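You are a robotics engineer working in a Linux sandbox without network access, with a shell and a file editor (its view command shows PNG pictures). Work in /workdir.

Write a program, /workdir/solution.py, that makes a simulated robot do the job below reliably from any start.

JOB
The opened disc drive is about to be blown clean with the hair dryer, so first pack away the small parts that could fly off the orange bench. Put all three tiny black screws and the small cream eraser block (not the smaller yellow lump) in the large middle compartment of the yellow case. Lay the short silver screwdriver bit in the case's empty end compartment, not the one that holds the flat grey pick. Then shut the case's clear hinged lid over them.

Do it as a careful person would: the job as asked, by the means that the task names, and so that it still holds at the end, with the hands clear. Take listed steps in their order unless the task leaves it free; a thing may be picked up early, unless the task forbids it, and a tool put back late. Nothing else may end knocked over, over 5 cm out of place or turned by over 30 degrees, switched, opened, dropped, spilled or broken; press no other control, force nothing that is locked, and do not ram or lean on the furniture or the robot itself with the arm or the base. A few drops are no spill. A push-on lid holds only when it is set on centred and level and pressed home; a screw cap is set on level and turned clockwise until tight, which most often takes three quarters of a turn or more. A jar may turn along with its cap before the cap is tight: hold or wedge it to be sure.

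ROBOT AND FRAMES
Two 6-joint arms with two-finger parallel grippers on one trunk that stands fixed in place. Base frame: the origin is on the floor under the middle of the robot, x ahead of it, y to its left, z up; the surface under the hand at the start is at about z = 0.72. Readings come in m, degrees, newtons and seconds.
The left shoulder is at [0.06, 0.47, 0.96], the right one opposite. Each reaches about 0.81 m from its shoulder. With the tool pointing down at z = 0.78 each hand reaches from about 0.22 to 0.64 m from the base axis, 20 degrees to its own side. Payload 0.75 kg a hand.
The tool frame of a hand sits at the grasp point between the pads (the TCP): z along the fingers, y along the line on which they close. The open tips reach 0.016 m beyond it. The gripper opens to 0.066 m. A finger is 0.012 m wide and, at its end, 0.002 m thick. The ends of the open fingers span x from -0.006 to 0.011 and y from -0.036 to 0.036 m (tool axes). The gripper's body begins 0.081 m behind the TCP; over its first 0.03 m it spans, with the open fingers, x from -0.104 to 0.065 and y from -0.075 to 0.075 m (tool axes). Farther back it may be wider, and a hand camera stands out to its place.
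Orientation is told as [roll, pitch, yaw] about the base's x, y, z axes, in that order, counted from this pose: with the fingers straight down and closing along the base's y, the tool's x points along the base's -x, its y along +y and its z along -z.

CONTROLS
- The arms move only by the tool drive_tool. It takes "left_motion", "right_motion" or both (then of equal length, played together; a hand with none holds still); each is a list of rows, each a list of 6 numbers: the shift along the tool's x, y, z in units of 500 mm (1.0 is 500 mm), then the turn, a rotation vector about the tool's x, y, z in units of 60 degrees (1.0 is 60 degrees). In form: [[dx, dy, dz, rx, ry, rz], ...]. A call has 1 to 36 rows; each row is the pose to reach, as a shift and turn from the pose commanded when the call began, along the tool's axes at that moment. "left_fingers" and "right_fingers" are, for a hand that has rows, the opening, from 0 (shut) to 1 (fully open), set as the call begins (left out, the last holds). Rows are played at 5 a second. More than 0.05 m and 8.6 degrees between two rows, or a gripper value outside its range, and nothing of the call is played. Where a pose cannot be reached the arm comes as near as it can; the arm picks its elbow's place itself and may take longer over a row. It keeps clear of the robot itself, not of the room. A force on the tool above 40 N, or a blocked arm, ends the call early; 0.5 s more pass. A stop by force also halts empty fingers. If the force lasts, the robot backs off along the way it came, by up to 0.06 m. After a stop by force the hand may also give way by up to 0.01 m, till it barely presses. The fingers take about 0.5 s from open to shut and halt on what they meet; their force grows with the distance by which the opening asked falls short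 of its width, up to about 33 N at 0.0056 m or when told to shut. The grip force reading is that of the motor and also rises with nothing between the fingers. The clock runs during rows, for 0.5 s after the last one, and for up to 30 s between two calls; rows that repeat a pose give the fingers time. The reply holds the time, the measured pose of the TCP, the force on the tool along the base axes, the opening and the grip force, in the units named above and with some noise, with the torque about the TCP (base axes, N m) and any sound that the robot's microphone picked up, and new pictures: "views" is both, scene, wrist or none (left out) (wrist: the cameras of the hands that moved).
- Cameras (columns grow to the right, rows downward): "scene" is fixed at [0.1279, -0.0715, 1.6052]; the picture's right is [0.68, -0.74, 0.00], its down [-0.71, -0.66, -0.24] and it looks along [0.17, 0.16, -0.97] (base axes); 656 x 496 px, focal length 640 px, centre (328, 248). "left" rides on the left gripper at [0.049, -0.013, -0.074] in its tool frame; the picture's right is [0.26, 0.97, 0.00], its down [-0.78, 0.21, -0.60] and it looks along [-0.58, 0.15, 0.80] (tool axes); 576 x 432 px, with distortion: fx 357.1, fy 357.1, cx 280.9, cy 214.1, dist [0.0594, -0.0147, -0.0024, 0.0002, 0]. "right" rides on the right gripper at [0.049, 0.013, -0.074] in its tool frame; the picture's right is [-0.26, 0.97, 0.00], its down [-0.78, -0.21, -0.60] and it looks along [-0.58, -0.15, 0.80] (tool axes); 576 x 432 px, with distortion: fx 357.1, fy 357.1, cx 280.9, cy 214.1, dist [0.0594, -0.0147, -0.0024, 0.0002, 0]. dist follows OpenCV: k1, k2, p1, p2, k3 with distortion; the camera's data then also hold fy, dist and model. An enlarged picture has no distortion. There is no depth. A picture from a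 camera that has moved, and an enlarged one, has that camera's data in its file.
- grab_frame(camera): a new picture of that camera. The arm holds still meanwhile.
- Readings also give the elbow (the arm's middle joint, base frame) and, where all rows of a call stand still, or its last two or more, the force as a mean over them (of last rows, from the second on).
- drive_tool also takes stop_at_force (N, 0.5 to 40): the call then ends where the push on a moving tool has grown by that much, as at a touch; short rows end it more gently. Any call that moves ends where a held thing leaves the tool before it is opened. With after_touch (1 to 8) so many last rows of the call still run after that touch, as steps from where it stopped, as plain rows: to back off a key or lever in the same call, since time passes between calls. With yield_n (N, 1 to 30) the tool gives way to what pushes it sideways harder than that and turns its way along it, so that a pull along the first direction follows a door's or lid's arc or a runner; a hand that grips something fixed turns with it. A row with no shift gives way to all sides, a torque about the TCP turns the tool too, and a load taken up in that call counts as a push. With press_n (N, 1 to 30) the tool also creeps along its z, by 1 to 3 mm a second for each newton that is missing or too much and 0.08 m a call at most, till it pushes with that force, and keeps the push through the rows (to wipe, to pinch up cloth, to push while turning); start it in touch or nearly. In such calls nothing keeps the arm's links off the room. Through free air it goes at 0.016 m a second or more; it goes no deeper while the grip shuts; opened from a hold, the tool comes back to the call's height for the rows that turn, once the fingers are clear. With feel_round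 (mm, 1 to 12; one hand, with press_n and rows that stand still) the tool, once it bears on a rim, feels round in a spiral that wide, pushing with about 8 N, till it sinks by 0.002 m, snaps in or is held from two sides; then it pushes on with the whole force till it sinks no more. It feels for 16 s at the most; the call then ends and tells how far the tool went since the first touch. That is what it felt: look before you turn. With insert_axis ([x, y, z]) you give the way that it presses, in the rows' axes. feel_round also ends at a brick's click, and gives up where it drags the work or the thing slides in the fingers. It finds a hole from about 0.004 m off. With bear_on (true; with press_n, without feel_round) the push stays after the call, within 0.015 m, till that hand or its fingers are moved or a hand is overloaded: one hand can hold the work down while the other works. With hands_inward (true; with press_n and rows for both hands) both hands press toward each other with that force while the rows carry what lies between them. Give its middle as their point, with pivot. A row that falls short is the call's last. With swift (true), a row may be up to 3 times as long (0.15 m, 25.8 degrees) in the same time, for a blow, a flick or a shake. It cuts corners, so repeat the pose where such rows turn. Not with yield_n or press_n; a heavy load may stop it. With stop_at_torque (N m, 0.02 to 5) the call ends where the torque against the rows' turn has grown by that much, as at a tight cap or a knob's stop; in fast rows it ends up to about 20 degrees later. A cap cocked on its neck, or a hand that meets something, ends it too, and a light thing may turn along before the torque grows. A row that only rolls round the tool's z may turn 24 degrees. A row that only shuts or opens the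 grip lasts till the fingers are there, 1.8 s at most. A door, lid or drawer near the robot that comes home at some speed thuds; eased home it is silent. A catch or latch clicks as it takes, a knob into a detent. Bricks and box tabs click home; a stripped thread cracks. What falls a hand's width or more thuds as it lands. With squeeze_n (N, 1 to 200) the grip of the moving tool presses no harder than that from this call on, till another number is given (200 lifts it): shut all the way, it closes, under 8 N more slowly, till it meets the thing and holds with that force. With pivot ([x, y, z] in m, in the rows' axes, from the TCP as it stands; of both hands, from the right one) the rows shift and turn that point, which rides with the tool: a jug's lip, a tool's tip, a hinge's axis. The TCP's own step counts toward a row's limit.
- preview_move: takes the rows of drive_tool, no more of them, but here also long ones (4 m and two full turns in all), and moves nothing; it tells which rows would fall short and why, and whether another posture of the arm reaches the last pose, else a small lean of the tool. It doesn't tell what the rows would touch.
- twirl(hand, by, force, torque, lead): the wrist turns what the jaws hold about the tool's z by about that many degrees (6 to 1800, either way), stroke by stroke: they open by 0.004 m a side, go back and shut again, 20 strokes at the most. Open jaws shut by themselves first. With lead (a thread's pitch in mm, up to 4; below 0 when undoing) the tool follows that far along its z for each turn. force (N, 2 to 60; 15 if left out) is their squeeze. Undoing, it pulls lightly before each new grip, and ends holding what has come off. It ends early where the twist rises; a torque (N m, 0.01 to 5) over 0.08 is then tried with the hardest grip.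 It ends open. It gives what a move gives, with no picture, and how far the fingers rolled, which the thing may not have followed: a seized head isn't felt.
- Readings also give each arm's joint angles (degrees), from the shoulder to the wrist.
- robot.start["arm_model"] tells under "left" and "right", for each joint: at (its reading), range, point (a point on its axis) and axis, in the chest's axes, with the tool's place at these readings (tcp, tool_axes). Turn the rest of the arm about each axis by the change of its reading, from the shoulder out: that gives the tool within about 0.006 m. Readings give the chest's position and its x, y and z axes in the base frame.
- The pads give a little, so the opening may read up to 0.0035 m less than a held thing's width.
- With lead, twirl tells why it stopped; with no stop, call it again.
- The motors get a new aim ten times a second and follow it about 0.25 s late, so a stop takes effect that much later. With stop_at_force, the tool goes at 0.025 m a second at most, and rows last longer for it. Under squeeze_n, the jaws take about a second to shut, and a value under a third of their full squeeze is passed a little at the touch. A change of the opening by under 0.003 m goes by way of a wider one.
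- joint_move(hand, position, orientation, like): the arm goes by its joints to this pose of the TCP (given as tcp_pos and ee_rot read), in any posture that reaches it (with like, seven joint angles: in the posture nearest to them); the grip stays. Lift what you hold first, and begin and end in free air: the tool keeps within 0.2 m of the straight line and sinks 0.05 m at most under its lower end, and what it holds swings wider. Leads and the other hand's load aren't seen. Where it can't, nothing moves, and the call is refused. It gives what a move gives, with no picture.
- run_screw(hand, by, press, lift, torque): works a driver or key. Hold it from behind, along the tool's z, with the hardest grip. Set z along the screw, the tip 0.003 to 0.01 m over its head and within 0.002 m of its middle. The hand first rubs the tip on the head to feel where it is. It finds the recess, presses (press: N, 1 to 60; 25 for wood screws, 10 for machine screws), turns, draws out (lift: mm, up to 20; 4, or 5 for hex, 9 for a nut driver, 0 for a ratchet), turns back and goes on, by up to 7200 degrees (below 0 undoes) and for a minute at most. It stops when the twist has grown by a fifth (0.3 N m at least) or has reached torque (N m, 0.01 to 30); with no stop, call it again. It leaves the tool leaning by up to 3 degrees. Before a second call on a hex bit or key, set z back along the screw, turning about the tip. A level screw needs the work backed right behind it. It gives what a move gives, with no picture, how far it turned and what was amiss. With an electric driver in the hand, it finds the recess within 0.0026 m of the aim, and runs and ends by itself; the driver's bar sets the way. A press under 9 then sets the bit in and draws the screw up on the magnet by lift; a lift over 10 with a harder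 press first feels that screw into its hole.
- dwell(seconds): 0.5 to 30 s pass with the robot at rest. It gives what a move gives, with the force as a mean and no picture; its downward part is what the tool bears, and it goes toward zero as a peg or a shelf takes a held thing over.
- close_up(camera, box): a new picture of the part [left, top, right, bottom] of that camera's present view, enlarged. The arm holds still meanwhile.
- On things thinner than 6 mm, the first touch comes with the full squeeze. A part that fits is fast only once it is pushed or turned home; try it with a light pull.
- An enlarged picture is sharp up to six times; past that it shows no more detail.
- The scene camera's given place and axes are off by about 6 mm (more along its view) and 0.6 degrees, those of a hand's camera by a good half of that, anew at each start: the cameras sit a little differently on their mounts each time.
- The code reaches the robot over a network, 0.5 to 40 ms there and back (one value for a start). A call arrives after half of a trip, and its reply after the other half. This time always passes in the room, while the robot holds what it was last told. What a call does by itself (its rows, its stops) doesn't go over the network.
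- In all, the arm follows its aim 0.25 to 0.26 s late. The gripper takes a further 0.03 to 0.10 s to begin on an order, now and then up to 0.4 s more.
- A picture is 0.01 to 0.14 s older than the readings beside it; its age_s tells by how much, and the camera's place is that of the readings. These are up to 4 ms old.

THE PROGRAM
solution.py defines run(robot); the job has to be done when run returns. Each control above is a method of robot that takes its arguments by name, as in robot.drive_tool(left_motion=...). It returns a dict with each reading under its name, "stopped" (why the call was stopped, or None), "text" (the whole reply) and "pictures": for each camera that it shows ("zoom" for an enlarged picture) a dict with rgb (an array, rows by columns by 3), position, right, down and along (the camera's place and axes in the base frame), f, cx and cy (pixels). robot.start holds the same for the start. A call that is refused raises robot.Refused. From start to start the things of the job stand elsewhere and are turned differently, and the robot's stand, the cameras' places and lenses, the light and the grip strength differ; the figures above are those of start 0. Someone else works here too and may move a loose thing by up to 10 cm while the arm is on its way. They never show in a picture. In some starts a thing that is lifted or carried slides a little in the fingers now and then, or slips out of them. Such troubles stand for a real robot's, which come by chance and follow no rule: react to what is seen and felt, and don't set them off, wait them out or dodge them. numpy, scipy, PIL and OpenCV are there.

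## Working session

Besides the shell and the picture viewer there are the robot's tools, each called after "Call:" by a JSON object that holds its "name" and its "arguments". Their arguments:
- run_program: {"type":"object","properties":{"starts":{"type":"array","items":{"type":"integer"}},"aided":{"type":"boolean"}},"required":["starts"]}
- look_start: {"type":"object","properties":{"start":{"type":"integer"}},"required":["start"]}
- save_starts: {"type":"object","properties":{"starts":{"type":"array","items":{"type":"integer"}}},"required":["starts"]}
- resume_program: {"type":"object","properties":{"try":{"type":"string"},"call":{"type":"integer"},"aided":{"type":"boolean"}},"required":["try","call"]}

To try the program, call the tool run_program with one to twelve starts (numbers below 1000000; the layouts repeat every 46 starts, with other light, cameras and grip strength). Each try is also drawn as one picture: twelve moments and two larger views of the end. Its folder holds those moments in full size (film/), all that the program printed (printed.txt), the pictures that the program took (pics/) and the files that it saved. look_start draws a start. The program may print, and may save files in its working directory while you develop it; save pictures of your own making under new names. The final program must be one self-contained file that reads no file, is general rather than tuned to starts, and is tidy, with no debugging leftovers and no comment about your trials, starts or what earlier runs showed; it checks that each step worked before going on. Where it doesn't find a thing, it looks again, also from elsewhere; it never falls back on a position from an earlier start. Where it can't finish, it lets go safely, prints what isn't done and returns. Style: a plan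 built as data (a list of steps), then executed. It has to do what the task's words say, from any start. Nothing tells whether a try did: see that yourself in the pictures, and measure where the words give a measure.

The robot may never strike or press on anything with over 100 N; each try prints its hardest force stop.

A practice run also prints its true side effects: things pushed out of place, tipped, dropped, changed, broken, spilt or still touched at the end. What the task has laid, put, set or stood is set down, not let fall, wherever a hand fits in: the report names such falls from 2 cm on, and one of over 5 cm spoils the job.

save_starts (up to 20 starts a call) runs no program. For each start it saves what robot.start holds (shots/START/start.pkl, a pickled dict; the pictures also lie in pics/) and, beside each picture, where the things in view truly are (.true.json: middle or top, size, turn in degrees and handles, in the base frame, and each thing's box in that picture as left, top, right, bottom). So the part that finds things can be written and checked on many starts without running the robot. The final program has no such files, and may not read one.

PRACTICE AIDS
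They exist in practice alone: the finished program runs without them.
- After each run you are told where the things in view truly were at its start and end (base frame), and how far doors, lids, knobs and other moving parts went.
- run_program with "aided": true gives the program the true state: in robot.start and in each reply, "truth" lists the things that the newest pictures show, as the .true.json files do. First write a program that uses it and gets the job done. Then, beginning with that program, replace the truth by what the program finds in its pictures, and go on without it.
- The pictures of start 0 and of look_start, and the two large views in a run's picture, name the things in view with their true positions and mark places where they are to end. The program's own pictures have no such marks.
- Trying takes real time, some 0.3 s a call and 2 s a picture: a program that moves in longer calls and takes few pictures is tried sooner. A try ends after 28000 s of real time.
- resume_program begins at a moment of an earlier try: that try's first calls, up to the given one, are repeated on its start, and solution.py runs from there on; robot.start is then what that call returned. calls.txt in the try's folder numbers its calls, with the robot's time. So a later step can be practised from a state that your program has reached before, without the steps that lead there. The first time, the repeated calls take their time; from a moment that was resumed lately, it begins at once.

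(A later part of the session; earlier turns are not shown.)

```bash
cd /workdir; for d in runs/013_*; do echo "== $d"; cut -c1-220 $d/dev.txt; done
```

```text
== runs/013_start47
12 survey [476.41 -70.22] -0.2 lid 110 s(425,-152|0.28) s(470,-8|0.27) s(336,136|0.22) b(365,-41|0.02) e(546,127|0.18)
24 cal left [-0.11 -0.12 -0.01 -1.14  1.93  0.02] [-4.41 -0.39 11.74] [0.16 0.05 0.1 ] [7.68 5.92 0.07] 6 [(62, 0.31), (62, 0.2), (62, 0.13), (62, 0.3), (62, 0.17), (62, 0.47)]
39 cal right [ 0.79  0.28 -0.46 -1.87  1.6   0.31] [-1.14  2.46  4.27] [-0.35  0.21  0.18] [ 1.42 -0.01  0.  ] 6 [(59, 0.33), (58, 0.3), (62, 0.44), (62, 0.49), (59, 0.28), (62, 0.15)]
42 grip screw [336.5  136.25] right [330. -30.   0.] 6.6 t 1.5
46   seen screw [-3.54 -7.68] 48.4
52   touch [ 0.39  0.15 -1.74]
54   holds 0.0008 z 28
56   holds 0.0013 z 30
57   case off [-0.9   0.44 -0.26] 0.4
59   glide [10.97 19.8   6.21] err [-0.58  1.61  2.  ]
61   glide [10.97 19.8  32.  ] err [ 0.94  0.42 -1.38]
73 survey [476.08 -65.74] 0.3 lid 111 s(425,-152|0.27) s(470,-8|0.27) b(365,-41|0.02) e(546,127|0.18) s+(2,13|1.19)
73 grip screw [ 425.25 -152.5 ] right [180.  20.   0.] 4.1 t 1.2
76   seen screw [ 2.  -0.2] 0.0
82   touch [ 0.71 -0.08 -0.27]
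84 TROUBLE the screw is not properly in the fingers
96 survey [476.07 -65.74] 0.3 lid 111 s(470,-8|0.28) b(365,-41|0.02) e(546,127|0.18) s+(2,13|1.19)
96 grip screw [470.25  -8.25] right [ 90. -15.  -5.] 5.2 t 1.4
99   seen screw [-0.91 -3.53] 71.6
105   touch [ 1.01  0.29 -0.85]
107   holds 0.0013 z 30
109   holds 0.0013 z 31
110   case off [-0.15 -0.59 -0.35] 0.4
113   glide [ 0.72 18.69  6.12] err [2.52 2.2  4.66]
115   glide [ 0.72 18.69 32.  ] err [ 1.46  1.18 -0.68]
127 survey [476.07 -65.73] 0.3 lid 111 b(365,-41|0.02) e(546,127|0.18) s+(2,13|1.19) s+(1,21|1.23)
129   handlook right [476.07 -65.73] b(365,-41|0.02) e(546,127|0.18) s+(2,13|1.19) s+(1,21|1.23)
131   handlook right [476.07 -65.73] b(365,-41|0.02) e(546,127|0.18) s+(2,13|1.19) s+(1,21|1.23)
134   handlook left [476.07 -65.73] b(365,-41|0.02) e(546,127|0.18) s+(2,13|1.19) s+(1,21|1.23)
136   handlook left [450.   0.] b(365,-41|0.02) e(546,127|0.18) s+(2,13|1.19) s+(1,21|1.23)
139   handlook right [ 450. -150.] b(365,-41|0.02) e(546,127|0.18) s+(2,13|1.19) s+(1,21|1.23)
141   handlook right [600.   0.] b(365,-41|0.02) e(546,127|0.18) s+(2,13|1.19) s+(1,21|1.23)
143   handlook right [ 600. -150.] b(365,-41|0.02) e(546,127|0.18) s+(2,13|1.19) s+(1,21|1.23)
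146   handlook left [300.   0.] b(365,-41|0.02) e(546,127|0.18) s+(2,13|1.19) s+(1,21|1.23)
149   handlook right [ 300. -150.] b(365,-41|0.02) e(546,127|0.18) s+(2,13|1.19) s+(1,21|1.23)
152   handlook left [450. 150.] b(365,-41|0.02) e(546,127|0.18) s+(2,13|1.19) s+(1,21|1.23)
155   handlook right [ 450. -300.] b(365,-41|0.02) e(546,127|0.18) s+(2,13|1.19) s+(1,21|1.23)
158   handlook left [600. 150.] b(365,-41|0.02) e(546,127|0.18) s+(2,13|1.19) s+(1,21|1.23)
161   handlook right [ 600. -300.] b(365,-41|0.02) e(546,127|0.18) s+(2,13|1.19) s+(1,21|1.23)
164   handlook left [300. 150.] b(365,-41|0.02) e(546,127|0.18) s+(2,13|1.19) s+(1,21|1.23)
167   handlook right [ 300. -300.] b(365,-41|0.02) e(546,127|0.18) s+(2,13|1.19) s+(1,21|1.23)
170   handlook left [450. 300.] b(365,-41|0.02) e(546,127|0.18) s+(2,13|1.19) s+(1,21|1.23)
172   handlook left [600. 300.] b(365,-41|0.02) e(546,127|0.18) s+(2,13|1.19) s+(1,21|1.23)
174   handlook left [300. 300.] b(365,-41|0.02) e(546,127|0.18) s+(2,13|1.19) s+(1,21|1.23)
174 TROUBLE no screw is to be seen
185 survey [476.06 -65.73] 0.3 lid 111 b(365,-41|0.02) e(546,127|0.18) s+(2,13|1.19) s+(1,21|1.24)
187   handlook right [476.06 -65.73] b(365,-41|0.02) e(546,127|0.18) s+(2,13|1.19) s+(1,21|1.24)
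189   handlook right [476.06 -65.73] b(365,-41|0.02) e(546,127|0.18) s+(2,13|1.19) s+(1,21|1.24)
192   handlook left [476.06 -65.73] b(365,-41|0.02) e(546,127|0.18) s+(2,13|1.19) s+(1,21|1.24)
194   handlook left [450.   0.] b(365,-41|0.02) e(546,127|0.18) s+(2,13|1.19) s+(1,21|1.24)
197   handlook right [ 450. -150.] b(365,-41|0.02) e(546,127|0.18) s+(2,13|1.19) s+(1,21|1.24)
199   handlook right [600.   0.] b(365,-41|0.02) e(546,127|0.18) s+(2,13|1.19) s+(1,21|1.24)
201   handlook right [ 600. -150.] b(365,-41|0.02) e(546,127|0.18) s+(2,13|1.19) s+(1,21|1.24)
204   handlook left [300.   0.] b(365,-41|0.02) e(546,127|0.18) s+(2,13|1.19) s+(1,21|1.24)
207   handlook right [ 300. -150.] b(365,-41|0.02) e(546,127|0.18) s+(2,13|1.19) s+(1,21|1.24)
210   handlook left [450. 150.] b(365,-41|0.02) e(546,127|0.18) s+(2,13|1.19) s+(1,21|1.24)
213   handlook right [ 450. -300.] b(365,-41|0.02) e(546,127|0.18) s+(2,13|1.19) s+(1,21|1.24)
216   handlook left [600. 150.] b(365,-41|0.02) e(546,127|0.18) s+(2,13|1.19) s+(1,21|1.24)
219   handlook right [ 600. -300.] b(365,-41|0.02) e(546,127|0.18) s+(2,13|1.19) s+(1,21|1.24)
222   handlook left [300. 150.] b(365,-41|0.02) e(546,127|0.18) s+(2,13|1.19) s+(1,21|1.24)
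225   handlook right [ 300. -300.] b(365,-41|0.02) e(546,127|0.18) s+(2,13|1.19) s+(1,21|1.24)
228   handlook left [450. 300.] b(365,-41|0.02) e(546,127|0.18) s+(2,13|1.19) s+(1,21|1.24)
230   handlook left [600. 300.] b(365,-41|0.02) e(546,127|0.18) s+(2,13|1.19) s+(1,21|1.24)
232   handlook left [300. 300.] b(365,-41|0.02) e(546,127|0.18) s+(2,13|1.19) s+(1,21|1.24)
232 TROUBLE no screw is to be seen
243 survey [476.07 -65.75] 0.3 lid 111 b(365,-41|0.02) e(546,127|0.18) s+(2,14|1.19) s+(1,21|1.23)
245   handlook right [476.07 -65.75] b(365,-41|0.02) e(546,127|0.18) s+(2,14|1.19) s+(1,21|1.23)
247   handlook right [476.07 -65.75] b(365,-41|0.02) e(546,127|0.18) s+(2,14|1.19) s+(1,21|1.23)
250   handlook left [476.07 -65.75] b(365,-41|0.02) e(546,127|0.18) s+(2,14|1.19) s+(1,21|1.23)
252   handlook left [450.   0.] b(365,-41|0.02) e(546,127|0.18) s+(2,14|1.19) s+(1,21|1.23)
255   handlook right [ 450. -150.] b(365,-41|0.02) e(546,127|0.18) s+(2,14|1.19) s+(1,21|1.23)
257   handlook right [600.   0.] b(365,-41|0.02) e(546,127|0.18) s+(2,14|1.19) s+(1,21|1.23)
259   handlook right [ 600. -150.] b(365,-41|0.02) e(546,127|0.18) s+(2,14|1.19) s+(1,21|1.23)
262   handlook left [300.   0.] b(365,-41|0.02) e(546,127|0.18) s+(2,14|1.19) s+(1,21|1.23)
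265   handlook right [ 300. -150.] b(365,-41|0.02) e(546,127|0.18) s+(2,14|1.19) s+(1,21|1.23)
268   handlook left [450. 150.] b(365,-41|0.02) e(546,127|0.18) s+(2,14|1.19) s+(1,21|1.23)
271   handlook right [ 450. -300.] b(365,-41|0.02) e(546,127|0.18) s+(2,14|1.19) s+(1,21|1.23)
274   handlook left [600. 150.] b(365,-41|0.02) e(546,127|0.18) s+(2,14|1.19) s+(1,21|1.23)
277   handlook right [ 600. -300.] b(365,-41|0.02) e(546,127|0.18) s+(2,14|1.19) s+(1,21|1.23)
280   handlook left [300. 150.] b(365,-41|0.02) e(546,127|0.18) s+(2,14|1.19) s+(1,21|1.23)
283   handlook right [ 300. -300.] b(365,-41|0.02) e(546,127|0.18) s+(2,14|1.19) s+(1,21|1.23)
286   handlook left [450. 300.] b(365,-41|0.02) e(546,127|0.18) s+(2,14|1.19) s+(1,21|1.23)
288   handlook left [600. 300.] b(365,-41|0.02) e(546,127|0.18) s+(2,14|1.19) s+(1,21|1.23)
290   handlook left [300. 300.] b(365,-41|0.02) e(546,127|0.18) s+(2,14|1.19) s+(1,21|1.23)
290 TROUBLE no screw is to be seen
301 survey [476.07 -65.73] 0.3 lid 111 b(365,-41|0.02) e(546,127|0.18) s+(2,14|1.19) s+(1,21|1.23)
303   handlook right [476.07 -65.73] b(365,-41|0.02) e(546,127|0.18) s+(2,14|1.19) s+(1,21|1.23)
305   handlook right [476.07 -65.73] b(365,-41|0.02) e(546,127|0.18) s+(2,14|1.19) s+(1,21|1.23)
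308   handlook left [476.07 -65.73] b(365,-41|0.02) e(546,127|0.18) s+(2,14|1.19) s+(1,21|1.23)
310   handlook left [450.   0.] b(365,-41|0.02) e(546,127|0.18) s+(2,14|1.19) s+(1,21|1.23)
313   handlook right [ 450. -150.] b(365,-41|0.02) e(546,127|0.18) s+(2,14|1.19) s+(1,21|1.23)
315   handlook right [600.   0.] b(365,-41|0.02) e(546,127|0.18) s+(2,14|1.19) s+(1,21|1.23)
317   handlook right [ 600. -150.] b(365,-41|0.02) e(546,127|0.18) s+(2,14|1.19) s+(1,21|1.23)
320   handlook left [300.   0.] b(365,-41|0.02) e(546,127|0.18) s+(2,14|1.19) s+(1,21|1.23)
323   handlook right [ 300. -150.] b(365,-41|0.02) e(546,127|0.18) s+(2,14|1.19) s+(1,21|1.23)
326   handlook left [450. 150.] b(365,-41|0.02) e(546,127|0.18) s+(2,14|1.19) s+(1,21|1.23)
329   handlook right [ 450. -300.] b(365,-41|0.02) e(546,127|0.18) s+(2,14|1.19) s+(1,21|1.23)
332   handlook left [600. 150.] b(365,-41|0.02) e(546,127|0.18) s+(2,14|1.19) s+(1,21|1.23)
335   handlook right [ 600. -300.] b(365,-41|0.02) e(546,127|0.18) s+(2,14|1.19) s+(1,21|1.23)
338   handlook left [300. 150.] b(365,-41|0.02) e(546,127|0.18) s+(2,14|1.19) s+(1,21|1.23)
341   handlook right [ 300. -300.] b(365,-41|0.02) e(546,127|0.18) s+(2,14|1.19) s+(1,21|1.23)
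344   handlook left [450. 300.] b(365,-41|0.02) e(546,127|0.18) s+(2,14|1.19) s+(1,21|1.23)
346   handlook left [600. 300.] b(365,-41|0.02) e(546,127|0.18) s+(2,14|1.19) s+(1,21|1.23)
348   handlook left [300. 300.] b(365,-41|0.02) e(546,127|0.18) s+(2,14|1.19) s+(1,21|1.23)
348 TROUBLE no screw is to be seen
359 survey [476.07 -65.74] 0.3 lid 111 b(365,-41|0.02) e(546,127|0.18) s+(2,14|1.19) s+(1,21|1.24)
361   handlook right [476.07 -65.74] b(365,-41|0.02) e(546,127|0.18) s+(2,14|1.19) s+(1,21|1.24)
363   handlook right [476.07 -65.74] b(365,-41|0.02) e(546,127|0.18) s+(2,14|1.19) s+(1,21|1.24)
366   handlook left [476.07 -65.74] b(365,-41|0.02) e(546,127|0.18) s+(2,14|1.19) s+(1,21|1.24)
368   handlook left [450.   0.] b(365,-41|0.02) e(546,127|0.18) s+(2,14|1.19) s+(1,21|1.24)
371   handlook right [ 450. -150.] b(365,-41|0.02) e(546,127|0.18) s+(2,14|1.19) s+(1,21|1.24)
373   handlook right [600.   0.] b(365,-41|0.02) e(546,127|0.18) s+(2,14|1.19) s+(1,21|1.24)
375   handlook right [ 600. -150.] b(365,-41|0.02) e(546,127|0.18) s+(2,14|1.19) s+(1,21|1.24)
378   handlook left [300.   0.] b(365,-41|0.02) e(546,127|0.18) s+(2,14|1.19) s+(1,21|1.24)
381   handlook right [ 300. -150.] b(365,-41|0.02) e(546,127|0.18) s+(2,14|1.19) s+(1,21|1.24)
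384   handlook left [450. 150.] b(365,-41|0.02) e(546,127|0.18) s+(2,14|1.19) s+(1,21|1.24)
387   handlook right [ 450. -300.] b(365,-41|0.02) e(546,127|0.18) s+(2,14|1.19) s+(1,21|1.24)
390   handlook left [600. 150.] b(365,-41|0.02) e(546,127|0.18) s+(2,14|1.19) s+(1,21|1.24)
393   handlook right [ 600. -300.] b(365,-41|0.02) e(546,127|0.18) s+(2,14|1.19) s+(1,21|1.24)
396   handlook left [300. 150.] b(365,-41|0.02) e(546,127|0.18) s+(2,14|1.19) s+(1,21|1.24)
399   handlook right [ 300. -300.] b(365,-41|0.02) e(546,127|0.18) s+(2,14|1.19) s+(1,21|1.24)
402   handlook left [450. 300.] b(365,-41|0.02) e(546,127|0.18) s+(2,14|1.19) s+(1,21|1.24)
404   handlook left [600. 300.] b(365,-41|0.02) e(546,127|0.18) s+(2,14|1.19) s+(1,21|1.24)
406   handlook left [300. 300.] b(365,-41|0.02) e(546,127|0.18) s+(2,14|1.19) s+(1,21|1.24)
406 TROUBLE no screw is to be seen
417 survey [476.08 -65.73] 0.3 lid 111 b(365,-41|0.02) e(546,127|0.18) s+(2,13|1.19) s+(1,21|1.23)
419   handlook right [476.08 -65.73] b(365,-41|0.02) e(546,127|0.18) s+(2,13|1.19) s+(1,21|1.23)
421   handlook right [476.08 -65.73] b(365,-41|0.02) e(546,127|0.18) s+(2,13|1.19) s+(1,21|1.23)
424   handlook left [476.08 -65.73] b(365,-41|0.02) e(546,127|0.18) s+(2,13|1.19) s+(1,21|1.23)
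426   handlook left [450.   0.] b(365,-41|0.02) e(546,127|0.18) s+(2,13|1.19) s+(1,21|1.23)
429   handlook right [ 450. -150.] b(365,-41|0.02) e(546,127|0.18) s+(2,13|1.19) s+(1,21|1.23)
431   handlook right [600.   0.] b(365,-41|0.02) e(546,127|0.18) s+(2,13|1.19) s+(1,21|1.23)
433   handlook right [ 600. -150.] b(365,-41|0.02) e(546,127|0.18) s+(2,13|1.19) s+(1,21|1.23)
436   handlook left [300.   0.] b(365,-41|0.02) e(546,127|0.18) s+(2,13|1.19) s+(1,21|1.23)
439   handlook right [ 300. -150.] b(365,-41|0.02) e(546,127|0.18) s+(2,13|1.19) s+(1,21|1.23)
442   handlook left [450. 150.] b(365,-41|0.02) e(546,127|0.18) s+(2,13|1.19) s+(1,21|1.23)
445   handlook right [ 450. -300.] b(365,-41|0.02) e(546,127|0.18) s+(2,13|1.19) s+(1,21|1.23)
448   handlook left [600. 150.] b(365,-41|0.02) e(546,127|0.18) s+(2,13|1.19) s+(1,21|1.23)
451   handlook right [ 600. -300.] b(365,-41|0.02) e(546,127|0.18) s+(2,13|1.19) s+(1,21|1.23)
454   handlook left [300. 150.] b(365,-41|0.02) e(546,127|0.18) s+(2,13|1.19) s+(1,21|1.23)
457   handlook right [ 300. -300.] b(365,-41|0.02) e(546,127|0.18) s+(2,13|1.19) s+(1,21|1.23)
460   handlook left [450. 300.] b(365,-41|0.02) e(546,127|0.18) s+(2,13|1.19) s+(1,21|1.23)
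462   handlook left [600. 300.] b(365,-41|0.02) e(546,127|0.18) s+(2,13|1.19) s+(1,21|1.23)
464   handlook left [300. 300.] b(365,-41|0.02) e(546,127|0.18) s+(2,13|1.19) s+(1,21|1.23)
464 TROUBLE no screw is to be seen
475 survey [476.08 -65.75] 0.3 lid 111 b(365,-41|0.02) e(546,127|0.18) s+(2,13|1.19) s+(1,21|1.23)
== runs/013_start49
13 survey [460.53  77.91] 45.3 lid 110 s(484,15|0.23) s(309,31|0.23) s(373,135|0.23) b(323,14|0.01) e(298,184|0.03) s+(21,-31|1.33)
25 cal left [ 1.37 -0.21 -0.03 -3.15  0.95 -3.37] [1.06 1.4  4.71] [-0.16  0.06 -0.01] [0.33 1.44 0.07] 6 [(62, 0.32), (60, 0.32), (62, 0.13), (60, 0.19), (62, 0.29), (59, 0.38)]
40 cal right [ 0.35  0.14  0.   -0.5   2.32 -1.24] [ 2.65 -1.31  1.78] [-0.02 -0.04 -0.09] [10.98 -0.32  0.05] 6 [(62, 0.24), (62, 0.24), (62, 0.25), (62, 0.45), (62, 0.38), (58, 0.64)]
43 grip screw [373.25 135.75] left [270.   5.   0.] 2.9 t 1.4
46   seen screw [-0.24 -0.02] 71.6
51   touch [-0.85  1.54  1.98]
53 TROUBLE the screw is not properly in the fingers
66 survey [460.55  77.92] 45.4 lid 110 s(484,15|0.22) s(309,31|0.23) s(413,90|0.55) b(323,14|0.01) e(297,184|0.03) s?(54,-31|1.29)
66 grip screw [484.25  15.  ] right [300. -40. -15.] 19.2 t 1.8
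70   seen screw [ 0.72 -1.05] -72.9
75   touch [1.8  1.09 1.54]
77    !! stopped in row 4 (right hand): the held thing left the tool; the commanded pose is now the measured one ['stopped in row 4 (right hand): the held thing left the tool; the commanded pose is now the measured one']
77 TROUBLE the right arm stopped: stopped in row 4 (right hand): the held thing left the tool; the commanded pose is now the measured one
90 survey [460.55  77.92] 45.3 lid 110 s(595,17|0.17) s(309,31|0.22) s(413,90|0.55) b(323,14|0.01) b(715,98|0.36) e(298,184|0.03) s?(53,-31|1.32)
90 TROUBLE no arm can take the screw where it lies
101 survey [460.57  77.93] 45.3 lid 109 s(595,17|0.16) s(309,31|0.23) b(323,14|0.01) e(297,184|0.03)
101 TROUBLE no arm can take the screw where it lies
112 survey [460.55  77.93] 45.4 lid 110 s(595,17|0.16) s(309,31|0.22) b(323,14|0.01) e(297,184|0.03)
112 TROUBLE no arm can take the screw where it lies
123 survey [460.57  77.92] 45.4 lid 109 s(595,17|0.16) s(309,31|0.22) s(413,90|0.54) b(323,14|0.01) e(297,184|0.03) s?(54,-31|1.32)
123 TROUBLE no arm can take the screw where it lies
134 survey [460.56  77.92] 45.3 lid 109 s(595,17|0.16) s(309,31|0.23) s(413,90|0.54) b(323,14|0.01) e(297,184|0.03)
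== runs/013_start87
11 survey [535.76   4.64] 44.5 lid 110 s(497,-171|0.15) s(353,38|0.21) e(392,52|0.03)
23 cal left [ 0.17  0.02 -0.19 -1.1  -1.74 -3.75] [ 0.48 -2.15  3.63] [-0.1  -0.   -0.06] [0.68 1.06 0.  ] 6 [(62, 0.2), (62, 0.31), (62, 0.4), (62, 0.17), (62, 0.19), (59, 0.22)]
38 cal right [ 0.68  0.14 -0.26 -3.87 -0.84 -1.08] [1.52 0.98 3.06] [0.11 0.12 0.06] [-3.04  4.64  0.06] 6 [(59, 0.18), (60, 0.25), (62, 0.48), (62, 0.28), (62, 0.49), (62, 0.34)]
41 grip screw [ 497. -171.] right [300.   5.   0.] 7.9 t 0.8
44   seen screw [-0.7 -1. ] -90.0
50   touch [-0.04  0.32  0.14]
52   holds 0.0032 z 30
54   holds 0.0032 z 29
55   case off [ 1.32 -0.31 -0.54] 0.1
58   glide [16.47 18.71 11.15] err [-0.23 -0.37  0.37]
60   glide [16.47 18.71 32.  ] err [ 1.08 -0.32 -0.45]
71 survey [534.25   6.53] 44.5 lid 110 s(353,38|0.20) e(392,52|0.03) s+(18,18|1.24)
71 grip screw [353.5  38.5] left [225.   5.   0.] 4.8 t 1.4
74   seen screw [-1.83 -0.63] 32.0
79   touch [-0.39 -0.32  0.99]
81   holds 0.0032 z 32
83   holds 0.0032 z 31
84   case off [ 0.8  -0.48 -0.3 ] 0.1
86   glide [ 0.78 16.33  7.09] err [ 0.4   0.27 -0.56]
88   glide [ 0.78 16.33 32.  ] err [ 0.16 -0.4  -1.46]
99 survey [534.26   6.53] 44.5 lid 110 e(392,52|0.03) s+(0,14|1.22) s+(18,18|1.25)
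101   handlook left [534.26   6.53] e(392,52|0.03) s+(0,14|1.22) s+(18,18|1.25)
104   handlook right [534.26   6.53] e(392,52|0.03) s+(0,14|1.22) s+(18,18|1.25)
107   handlook left [534.26   6.53] e(392,52|0.03) s+(0,14|1.22) s+(18,18|1.25)
110   handlook right [600.   0.] e(392,52|0.03) s+(0,14|1.22) s+(18,18|1.25)
112   handlook right [450.   0.] e(392,52|0.03) s+(0,14|1.22) s+(18,18|1.25)
115   handlook left [600. 150.] e(392,52|0.03) s+(0,14|1.22) s+(18,18|1.25)
117   handlook left [450. 150.] e(392,52|0.03) s+(0,14|1.22) s+(18,18|1.25)
120   handlook right [ 600. -150.] e(392,52|0.03) s+(0,14|1.22) s+(18,18|1.25)
122   handlook right [ 450. -150.] e(392,52|0.03) s+(0,14|1.22) s+(18,18|1.25) b(549,-51|0.40)
124   handlook right [300.   0.] e(392,52|0.03) s+(0,14|1.22) s+(18,18|1.25) b(549,-51|0.40) s(321,-22|0.19) b(271,24|0.23)
124 grip screw [321.9 -22.5] right [225.  10.   0.] 6.8 t 1.2
127   seen screw [ 0.  -0.1] 45.0
133   touch [-0.02  0.62 -0.19]
135   holds 0.0014 z 29
137   holds 0.0014 z 28
138   case off [-0.02 -0.15 -0.41] -0.1
140   glide [ 15.01 -19.25   8.25] err [2.33 0.29 3.31]
142   glide [ 15.01 -19.25  32.  ] err [ 1.07  0.19 -0.64]
153 survey [534.28   6.59] 44.5 lid 111 e(392,52|0.03) s+(19,-18|1.20) s+(0,14|1.22) s+(18,18|1.25)
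153 grip eraser [392.88  52.83] right [  0. -15.   0.] 8.6 t 1.4
156   seen eraser [0.25 1.37] -0.8
162   touch [0.97 1.68 0.03]
164   holds 0.0113 z 30
166   holds 0.0113 z 29
167   case off [ 0.35 -0.17 -0.36] 0.0
172   glide [ -9.85 -19.69  12.71] err [ 0.89 -0.33  3.4 ]
174   glide [ -9.85 -19.69  32.  ] err [0.57 0.17 0.32]
185 survey [534.51   6.4 ] 44.7 lid 111 s+(19,-18|1.24) s+(0,14|1.27) s+(18,19|1.21) e+(-13,-18|1.01)
187   handlook left [534.51   6.4 ] s+(19,-18|1.24) s+(0,14|1.27) s+(18,19|1.21) e+(-13,-18|1.01)
190   handlook right [534.51   6.4 ] s+(19,-18|1.24) s+(0,14|1.27) s+(18,19|1.21) e+(-13,-18|1.01)
193   handlook left [534.51   6.4 ] s+(19,-18|1.24) s+(0,14|1.27) s+(18,19|1.21) e+(-13,-18|1.01)
196   handlook right [600.   0.] s+(19,-18|1.24) s+(0,14|1.27) s+(18,19|1.21) e+(-13,-18|1.01)
198   handlook right [450.   0.] s+(19,-18|1.24) s+(0,14|1.27) s+(18,19|1.21) e+(-13,-18|1.01)
201   handlook left [600. 150.] s+(19,-18|1.24) s+(0,14|1.27) s+(18,19|1.21) e+(-13,-18|1.01)
203   handlook left [450. 150.] s+(19,-18|1.24) s+(0,14|1.27) s+(18,19|1.21) e+(-13,-18|1.01)
206   handlook right [ 600. -150.] s+(19,-18|1.24) s+(0,14|1.27) s+(18,19|1.21) e+(-13,-18|1.01)
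208   handlook right [ 450. -150.] s+(19,-18|1.24) s+(0,14|1.27) s+(18,19|1.21) e+(-13,-18|1.01) b(550,-52|0.33)
208 TROUBLE no arm can take the bit where it lies
218 survey [534.51   6.42] 44.7 lid 111 s+(19,-18|1.25) s+(0,14|1.28) s+(18,19|1.21) e+(-13,-17|1.01)
220   handlook left [534.51   6.42] s+(19,-18|1.25) s+(0,14|1.28) s+(18,19|1.21) e+(-13,-17|1.01)
223   handlook right [534.51   6.42] s+(19,-18|1.25) s+(0,14|1.28) s+(18,19|1.21) e+(-13,-17|1.01)
226   handlook left [534.51   6.42] s+(19,-18|1.25) s+(0,14|1.28) s+(18,19|1.21) e+(-13,-17|1.01)
229   handlook right [600.   0.] s+(19,-18|1.25) s+(0,14|1.28) s+(18,19|1.21) e+(-13,-17|1.01)
231   handlook right [450.   0.] s+(19,-18|1.25) s+(0,14|1.28) s+(18,19|1.21) e+(-13,-17|1.01)
234   handlook left [600. 150.] s+(19,-18|1.25) s+(0,14|1.28) s+(18,19|1.21) e+(-13,-17|1.01)
236   handlook left [450. 150.] s+(19,-18|1.25) s+(0,14|1.28) s+(18,19|1.21) e+(-13,-17|1.01)
239   handlook right [ 600. -150.] s+(19,-18|1.25) s+(0,14|1.28) s+(18,19|1.21) e+(-13,-17|1.01)
241   handlook right [ 450. -150.] s+(19,-18|1.25) s+(0,14|1.28) s+(18,19|1.21) e+(-13,-17|1.01) b(550,-52|0.33)
241 TROUBLE no arm can take the bit where it lies
251 survey [534.51   6.4 ] 44.7 lid 111 s+(19,-18|1.24) s+(0,14|1.27) s+(18,19|1.20) e+(-13,-18|1.01)
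253   handlook left [534.51   6.4 ] s+(19,-18|1.24) s+(0,14|1.27) s+(18,19|1.20) e+(-13,-18|1.01)
256   handlook right [534.51   6.4 ] s+(19,-18|1.24) s+(0,14|1.27) s+(18,19|1.20) e+(-13,-18|1.01)
259   handlook left [534.51   6.4 ] s+(19,-18|1.24) s+(0,14|1.27) s+(18,19|1.20) e+(-13,-18|1.01)
262   handlook right [600.   0.] s+(19,-18|1.24) s+(0,14|1.27) s+(18,19|1.20) e+(-13,-18|1.01)
264   handlook right [450.   0.] s+(19,-18|1.24) s+(0,14|1.27) s+(18,19|1.20) e+(-13,-18|1.01)
267   handlook left [600. 150.] s+(19,-18|1.24) s+(0,14|1.27) s+(18,19|1.20) e+(-13,-18|1.01)
269   handlook left [450. 150.] s+(19,-18|1.24) s+(0,14|1.27) s+(18,19|1.20) e+(-13,-18|1.01)
272   handlook right [ 600. -150.] s+(19,-18|1.24) s+(0,14|1.27) s+(18,19|1.20) e+(-13,-18|1.01)
274   handlook right [ 450. -150.] s+(19,-18|1.24) s+(0,14|1.27) s+(18,19|1.20) e+(-13,-18|1.01) b(550,-52|0.33)
274 TROUBLE no arm can take the bit where it lies
284 survey [534.51   6.4 ] 44.7 lid 111 s+(19,-18|1.24) s+(0,14|1.28) s+(18,19|1.20) e+(-13,-17|1.01)
286   handlook left [534.51   6.4 ] s+(19,-18|1.24) s+(0,14|1.28) s+(18,19|1.20) e+(-13,-17|1.01)
289   handlook right [534.51   6.4 ] s+(19,-18|1.24) s+(0,14|1.28) s+(18,19|1.20) e+(-13,-17|1.01)
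292   handlook left [534.51   6.4 ] s+(19,-18|1.24) s+(0,14|1.28) s+(18,19|1.20) e+(-13,-17|1.01)
295   handlook right [600.   0.] s+(19,-18|1.24) s+(0,14|1.28) s+(18,19|1.20) e+(-13,-17|1.01)
297   handlook right [450.   0.] s+(19,-18|1.24) s+(0,14|1.28) s+(18,19|1.20) e+(-13,-17|1.01)
300   handlook left [600. 150.] s+(19,-18|1.24) s+(0,14|1.28) s+(18,19|1.20) e+(-13,-17|1.01)
302   handlook left [450. 150.] s+(19,-18|1.24) s+(0,14|1.28) s+(18,19|1.20) e+(-13,-17|1.01)
305   handlook right [ 600. -150.] s+(19,-18|1.24) s+(0,14|1.28) s+(18,19|1.20) e+(-13,-17|1.01)
307   handlook right [ 450. -150.] s+(19,-18|1.24) s+(0,14|1.28) s+(18,19|1.20) e+(-13,-17|1.01) b(550,-52|0.34)
307 TROUBLE no arm can take the bit where it lies
317 survey [534.51   6.4 ] 44.7 lid 111 s+(19,-18|1.25) s+(0,14|1.28) s+(18,19|1.21) e+(-12,-18|1.02)
319   handlook left [534.51   6.4 ] s+(19,-18|1.25) s+(0,14|1.28) s+(18,19|1.21) e+(-12,-18|1.02)
322   handlook right [534.51   6.4 ] s+(19,-18|1.25) s+(0,14|1.28) s+(18,19|1.21) e+(-12,-18|1.02)
325   handlook left [534.51   6.4 ] s+(19,-18|1.25) s+(0,14|1.28) s+(18,19|1.21) e+(-12,-18|1.02)
328   handlook right [600.   0.] s+(19,-18|1.25) s+(0,14|1.28) s+(18,19|1.21) e+(-12,-18|1.02)
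330   handlook right [450.   0.] s+(19,-18|1.25) s+(0,14|1.28) s+(18,19|1.21) e+(-12,-18|1.02)
333   handlook left [600. 150.] s+(19,-18|1.25) s+(0,14|1.28) s+(18,19|1.21) e+(-12,-18|1.02)
335   handlook left [450. 150.] s+(19,-18|1.25) s+(0,14|1.28) s+(18,19|1.21) e+(-12,-18|1.02)
338   handlook right [ 600. -150.] s+(19,-18|1.25) s+(0,14|1.28) s+(18,19|1.21) e+(-12,-18|1.02)
340   handlook right [ 450. -150.] s+(19,-18|1.25) s+(0,14|1.28) s+(18,19|1.21) e+(-12,-18|1.02) b(550,-52|0.33)
340 TROUBLE no arm can take the bit where it lies
350 survey [534.52   6.39] 44.7 lid 111 s+(19,-18|1.25) s+(0,14|1.27) s+(18,19|1.19) e+(-13,-18|1.01)
352   handlook left [534.52   6.39] s+(19,-18|1.25) s+(0,14|1.27) s+(18,19|1.19) e+(-13,-18|1.01)
355   handlook right [534.52   6.39] s+(19,-18|1.25) s+(0,14|1.27) s+(18,19|1.19) e+(-13,-18|1.01)
358   handlook left [534.52   6.39] s+(19,-18|1.25) s+(0,14|1.27) s+(18,19|1.19) e+(-13,-18|1.01)
361   handlook right [600.   0.] s+(19,-18|1.25) s+(0,14|1.27) s+(18,19|1.19) e+(-13,-18|1.01)
363   handlook right [450.   0.] s+(19,-18|1.25) s+(0,14|1.27) s+(18,19|1.19) e+(-13,-18|1.01)
366   handlook left [600. 150.] s+(19,-18|1.25) s+(0,14|1.27) s+(18,19|1.19) e+(-13,-18|1.01)
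368   handlook left [450. 150.] s+(19,-18|1.25) s+(0,14|1.27) s+(18,19|1.19) e+(-13,-18|1.01)
371   handlook right [ 600. -150.] s+(19,-18|1.25) s+(0,14|1.27) s+(18,19|1.19) e+(-13,-18|1.01)
373   handlook right [ 450. -150.] s+(19,-18|1.25) s+(0,14|1.27) s+(18,19|1.19) e+(-13,-18|1.01) b(550,-52|0.34)
373 TROUBLE no arm can take the bit where it lies
383 survey [534.51   6.4 ] 44.7 lid 111 s+(19,-18|1.25) s+(0,14|1.27) s+(18,19|1.20) e+(-13,-17|1.01)
```

```bash
cd /workdir && ls && wc -l parts/* && cat parts/10_base.py parts/30_parts.py
```

```text
dev
parts
pics
runs
shots
solution.py
src.py
start0
view
  210 parts/10_base.py
  144 parts/20_case.py
  116 parts/30_parts.py
   64 parts/40_room.py
  229 parts/50_arm.py
  210 parts/60_grips.py
  321 parts/70_job.py
 1294 total
"""Pack the screws, the eraser and the bit into the yellow case and shut its lid.

The scene camera maps the bench. Each arm calibrates its joints and its camera
on the rim of the case, and every grasp and release is then aimed with the hand
camera. The steps of the job are listed in PLAN at the end of the file.
"""
import itertools
from contextlib import suppress
from dataclasses import dataclass
from typing import Callable

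import cv2
import numpy as np
from scipy import ndimage
from scipy.optimize import least_squares
from scipy.spatial.transform import Rotation

MM = 0.001
DEG = np.pi / 180
BENCH_Z = 0.72
UP = np.array([0.0, 0.0, 1.0])


class Trouble(Exception):
    """A step did not work."""


# ---------------------------------------------------------------- geometry

def pose(position=(0, 0, 0), rotation=np.eye(3)):
    position = np.asarray(position, float)
    frames = np.zeros(np.broadcast_shapes(position.shape[:-1], rotation.shape[:-2]) + (4, 4))
    frames[..., :3, :3], frames[..., :3, 3], frames[..., 3, 3] = rotation, position, 1
    return frames


def turn(axis, angle):
    """Rotation matrices about the x (0), y (1) or z (2) axis."""
    a, b = (axis + 1) % 3, (axis + 2) % 3
    matrix = np.zeros(np.shape(angle) + (3, 3))
    matrix[..., axis, axis] = 1
    matrix[..., a, a] = matrix[..., b, b] = np.cos(angle)
    matrix[..., b, a], matrix[..., a, b] = np.sin(angle), -np.sin(angle)
    return matrix


def nudge(six):
    """The pose made of a shift and a rotation vector."""
    return pose(six[:3], cv2.Rodrigues(np.asarray(six[3:], float))[0])


def invert(frame):
    return np.linalg.inv(frame)


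def carry(frame, points):
    """Points given in a frame, in the frame's parent."""
    return np.asarray(points) @ frame[:3, :3].T + frame[:3, 3]


def shifted(frame, shift):
    return pose(frame[..., :3, 3] + shift, frame[..., :3, :3])


def on_bench(xy, yaw=0.0):
    return pose([xy[0], xy[1], BENCH_Z], turn(2, yaw))


def yaw_of(frame):
    return np.arctan2(frame[1, 0], frame[0, 0])


def norm(vectors):
    return np.linalg.norm(vectors, axis=-1)


def unit(vectors):
    return vectors / norm(vectors)[..., None]


def wrap(angle, period=2 * np.pi):
    return (angle + period / 2) % period - period / 2


def square_round(centre, half):
    return centre + np.array(list(itertools.product((-half, half), (-half, half), (0,))))


def plane_grid(half_x, half_y, step, z):
    """Points of a level plane; columns run along x and rows along y."""
    x, y = np.meshgrid(*(np.arange(-round(h / step), round(h / step) + 1) * step for h in (half_x, half_y)))
    return np.stack([x, y, np.full_like(x, z)], axis=-1)


# ---------------------------------------------------------------- the hand's shape (tool frame)

FULL_GAP = 66 * MM
TIP = np.array([3, 0, 16]) * MM
# Sections of a finger in mm: z, least x, greatest x, inner and outer face beyond half the gap.
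FINGER_SECTIONS = np.array([[16, -2.5, 8.5, 0, 1.5], [-20, -16, 18, 3, 19], [-35, -22, 24, 5, 25],
                            [-48, -27, 32, 6, 28], [-78, -18, 24, 7, 28]]) * MM
# Corners of the rail, the hand camera, the camera bracket and the wrist.
HAND_BLOCKS = np.array([[[-20, -75, -105], [24, 75, -79]], [[24, -26, -97], [65, 26, -73]],
                        [[-112, -25, -140], [-35, 25, -98]], [[-36, -36, -220], [36, 36, -105]]]) * MM


def finger_points(gap, side):
    heights = TIP[2] - np.array([0, 3, 6, 9, 12, 15, 18, 23, 29, 36, 43, 51, 58, 64, 72, 80, 88]) * MM
    low, high, inner, outer = (np.interp(-heights, -FINGER_SECTIONS[:, 0], FINGER_SECTIONS[:, k])
                               for k in range(1, 5))
    lines = [*itertools.product((low, high), (inner, outer)), ((low + high) / 2, outer)]
    return np.vstack([np.c_[x, side * (gap / 2 + y), heights] for x, y in lines])


def block_points(corners, spacing):
    """Points along the edges of a box."""
    axes = [np.linspace(a, b, 2 + int((b - a) / spacing)) for a, b in zip(*corners)]
    points = np.array(list(itertools.product(*axes)))
    return points[((points == corners[0]) | (points == corners[1])).sum(axis=1) >= 2]


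def block_distance(points, corners):
    beyond = np.abs(points - corners.mean(axis=0)) - (corners[1] - corners[0]) / 2
    return norm(np.maximum(beyond, 0)) + np.minimum(beyond.max(axis=-1), 0)


BODY_POINTS = np.vstack([block_points(block, 16 * MM) for block in HAND_BLOCKS])


def hand_points(gap):
    return np.vstack([finger_points(gap, 1), finger_points(gap, -1), BODY_POINTS])


def tip_of(frames):
    return frames[..., :3, :3] @ TIP + frames[..., :3, 3]


def pose_for_tip(tip, rotation):
    return pose(tip - rotation @ TIP, rotation)


# ---------------------------------------------------------------- pictures

def camera_of(picture):
    axes = np.array([picture["right"], picture["down"], picture["along"]]).T
    return pose(picture["position"], Rotation.from_matrix(axes).as_matrix())


class View:
    """A picture without distortion and the place of its camera."""

    def __init__(self, picture, camera):
        self.rgb = np.asarray(picture["rgb"], np.float32)
        self.focal, self.centre = picture["f"], np.array([picture["cx"], picture["cy"]])
        self.camera = camera
        self.clear = np.ones(self.rgb.shape[:2], np.uint8)

    def project(self, points):
        local = carry(invert(self.camera), points)
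        return local[..., :2] / np.maximum(local[..., 2:], MM) * self.focal + self.centre

    def rays(self, pixels):
        """Directions of pixels in the camera's own frame."""
        flat = (np.asarray(pixels, float) - self.centre) / self.focal
        return np.concatenate([flat, np.ones_like(flat[..., :1])], axis=-1)

    def ground(self, pixels, z):
        return hit_level(self.camera, self.rays(pixels), z)

    def pixel_size(self, point):
        return carry(invert(self.camera), point)[2] / self.focal

    def sample(self, points):
        """Colours at a grid of points, and which of the points are in clear view."""
        pixels = np.clip(self.project(points), -99, 9999).astype(np.float32)
        return (cv2.remap(self.rgb, pixels, None, cv2.INTER_LINEAR, borderMode=cv2.BORDER_REPLICATE),
                cv2.remap(self.clear, pixels, None, cv2.INTER_NEAREST) > 0)

    def hide_fingers(self, tool, gap):
        for side in (1, -1):
            sections = finger_points(gap, side).reshape(5, -1, 3)
            for k in range(sections.shape[1] - 1):
                pixels = self.project(carry(tool, sections[:, k:k + 2].reshape(-1, 3)))
                cv2.fillConvexPoly(self.clear, cv2.convexHull(pixels.astype(np.int32)), 0)


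def hit_level(camera, rays, z):
    """Where rays of a camera meet the level plane at height z."""
    directions = rays @ camera[:3, :3].T
    return camera[:3, 3] + directions * (z - camera[2, 3]) / np.minimum(directions[..., 2:], -1e-3)


def zoom_box(view, points, least=0):
    """The part of a whole view that holds the points, in the view's own proportions."""
    size = np.array(view.rgb.shape[1::-1])
    pixels = np.clip(view.project(points), 0, size)
    low, high = pixels.min(axis=0), pixels.max(axis=0)
    span = size * np.clip(((high - low) / size).max(), max(least, 1 / 6), 1)
    corner = np.clip((low + high - span) / 2, 0, size - span)
    return [int(v) for v in np.r_[corner, corner + span]]


def channels(rgb, blur):
    return cv2.split(cv2.GaussianBlur(rgb, (0, 0), blur))


def is_yellow(red, green, blue):
    return (green - blue > 0.52 * (red - blue)) & (red - blue > 0.5 * red) & (red > 60) & (green < 1.1 * red)


# ---------------------------------------------------------------- the small parts

PART_HEIGHT = 7 * MM
EMPTY_END, MIDDLE = 0, 1


@dataclass(frozen=True)
class Kind:
    """A kind of part, with its compartment and a spot for each piece (x and y in mm, turn in degrees)."""
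    name: str
    length: float
    width: float
    squeeze: float
    compartment: int
    spots: tuple


SCREW = Kind("screw", 4.5 * MM, 4.5 * MM, 14, MIDDLE, ((11, 19, 0), (0, 19, 0), (11, -18, 0)))
ERASER = Kind("eraser", 26 * MM, 12 * MM, 14, MIDDLE, ((-13, -19, 0),))
BIT = Kind("bit", 40 * MM, 7 * MM, 18, EMPTY_END, ((-46.5, -1, 90),))


@dataclass(eq=False)
class Part:
    kind: Kind
    centre: np.ndarray
    yaw: float
    in_case: bool
    doubt: float
    packed: bool = False

    def matches(self, other):
        return self.kind is other.kind and norm(self.centre - other.centre) < self.kind.length / 2 + 4 * MM


def without_doubles(parts):
    return [part for k, part in enumerate(parts) if not any(part.matches(other) for other in parts[:k])]


class Patch:
    """The orange bench or the case's yellow floor, drawn from above out of one or more views."""

    def __init__(self, views, frame, half_x, half_y, step, in_case=False):
        self.step, self.in_case = step, in_case
        self.grid = carry(frame, plane_grid(half_x, half_y, step, PART_HEIGHT / 2 + FLOOR * in_case))
        rgb, self.clear = views[0].sample(self.grid)
        for view in views[1:]:
            more, clear = view.sample(self.grid)
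            rgb[clear] = more[clear]
            self.clear |= clear
        self.red, green, blue = channels(rgb, 0.35 * MM / step)
        weak = blue if in_case else green
        self.tint = (self.red - weak) / (self.red + weak + 50)

    def morph(self, image, operation, size):
        cells = round(size / self.step) | 1
        return cv2.morphologyEx(image.astype(np.float32), operation, np.ones((cells, cells), np.uint8))

    def surface_tint(self, size):
        return 0.6 if self.in_case else self.morph(self.tint, cv2.MORPH_CLOSE, size)

    def bare_share(self, cells, distance):
        """How much of a ring round a blob is bare bench, which looks paler where it gleams."""
        reach = round(distance / self.step)
        window = tuple(slice(max(index.min() - reach, 0), index.max() + reach + 1) for index in cells)
        hull = cv2.convexHull(np.c_[cells[1] - window[1].start, cells[0] - window[0].start].astype(np.int32))
        away = ndimage.distance_transform_edt(cv2.fillConvexPoly(np.ones_like(self.red[window], np.uint8), hull, 0))
        ring = (np.rint(away) == reach) & self.clear[window]
        bare = self.tint[window][ring] > np.interp(self.red[window][ring], (170, 230), (0.18, 0.1))
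        return bare.sum() / max(ring.sum(), 1)

    def blobs(self, mask):
        """Cells and bounding rectangles of the small blobs of a mask that are wholly in view and lie apart."""
        labels, _ = ndimage.label(mask | ~self.clear, np.ones((3, 3)))
        for cells in ndimage.value_indices(labels, ignore_value=0).values():
            if (5 * MM ** 2 < len(cells[0]) * self.step ** 2 < 700 * MM ** 2 and self.clear[cells].all()
                    and (self.in_case or self.bare_share(cells, 3 * MM) > 0.75)):
                yield cells, *bounding_rectangle(self.grid[cells])

    def part(self, kind, cells, xy, yaw, doubt):
        clutter = 1 if self.in_case else 1 - self.bare_share(cells, 12 * MM)
        return Part(kind, np.r_[xy, self.grid[0, 0, 2]], yaw, self.in_case, doubt + clutter)

    def screws(self):
        shade = self.red / np.maximum(self.morph(self.red, cv2.MORPH_CLOSE, 10 * MM), 1)
        black = (shade < 0.52) & (self.tint < 0.63 * self.surface_tint(10 * MM))
        for cells, xy, length, width, yaw in self.blobs(black):
            if length < 14 * MM and 2 * MM < width < 7.5 * MM and shade[cells].min() < 0.34:
                yield self.part(SCREW, cells, xy, yaw, shade[cells].min())

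    def pale_parts(self):
        surface = self.surface_tint(25 * MM)
        for share in (0.5, 0.3, 0.15) if self.in_case else (0.5,):
            for cells, xy, length, width, yaw in self.blobs(self.tint < np.maximum(share * surface, 0.08)):
                if 22 * MM < length < 35 * MM and 10 * MM < width < 22 * MM:
                    yield self.part(ERASER, cells, xy, yaw, abs(length / ERASER.length - 1))
                elif 25 * MM < length < 47 * MM and 2 * MM < width < 11 * MM:
                    yield self.part(BIT, cells, xy, yaw, abs(length / BIT.length - 1))

    def parts(self):
        return without_doubles([*self.screws(), *self.pale_parts()])


def parts_beside(patch, case):
    return [part for part in patch.parts()
            if part.doubt < 0.55 and block_distance(carry(invert(case), part.centre), CASE_CORNERS[[0, -1]]) > 0]


def parts_inside(view, case):
    """The parts that lie in their compartments, and screws that lie in another one."""
    parts = Patch([view], case, 57 * MM, 34 * MM, 0.25 * MM, in_case=True).parts()
    for part in parts:
        part.packed = np.searchsorted(DIVIDERS, carry(invert(case), part.centre)[0]) == part.kind.compartment
    return [part for part in parts if part.packed or part.kind is SCREW]
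```

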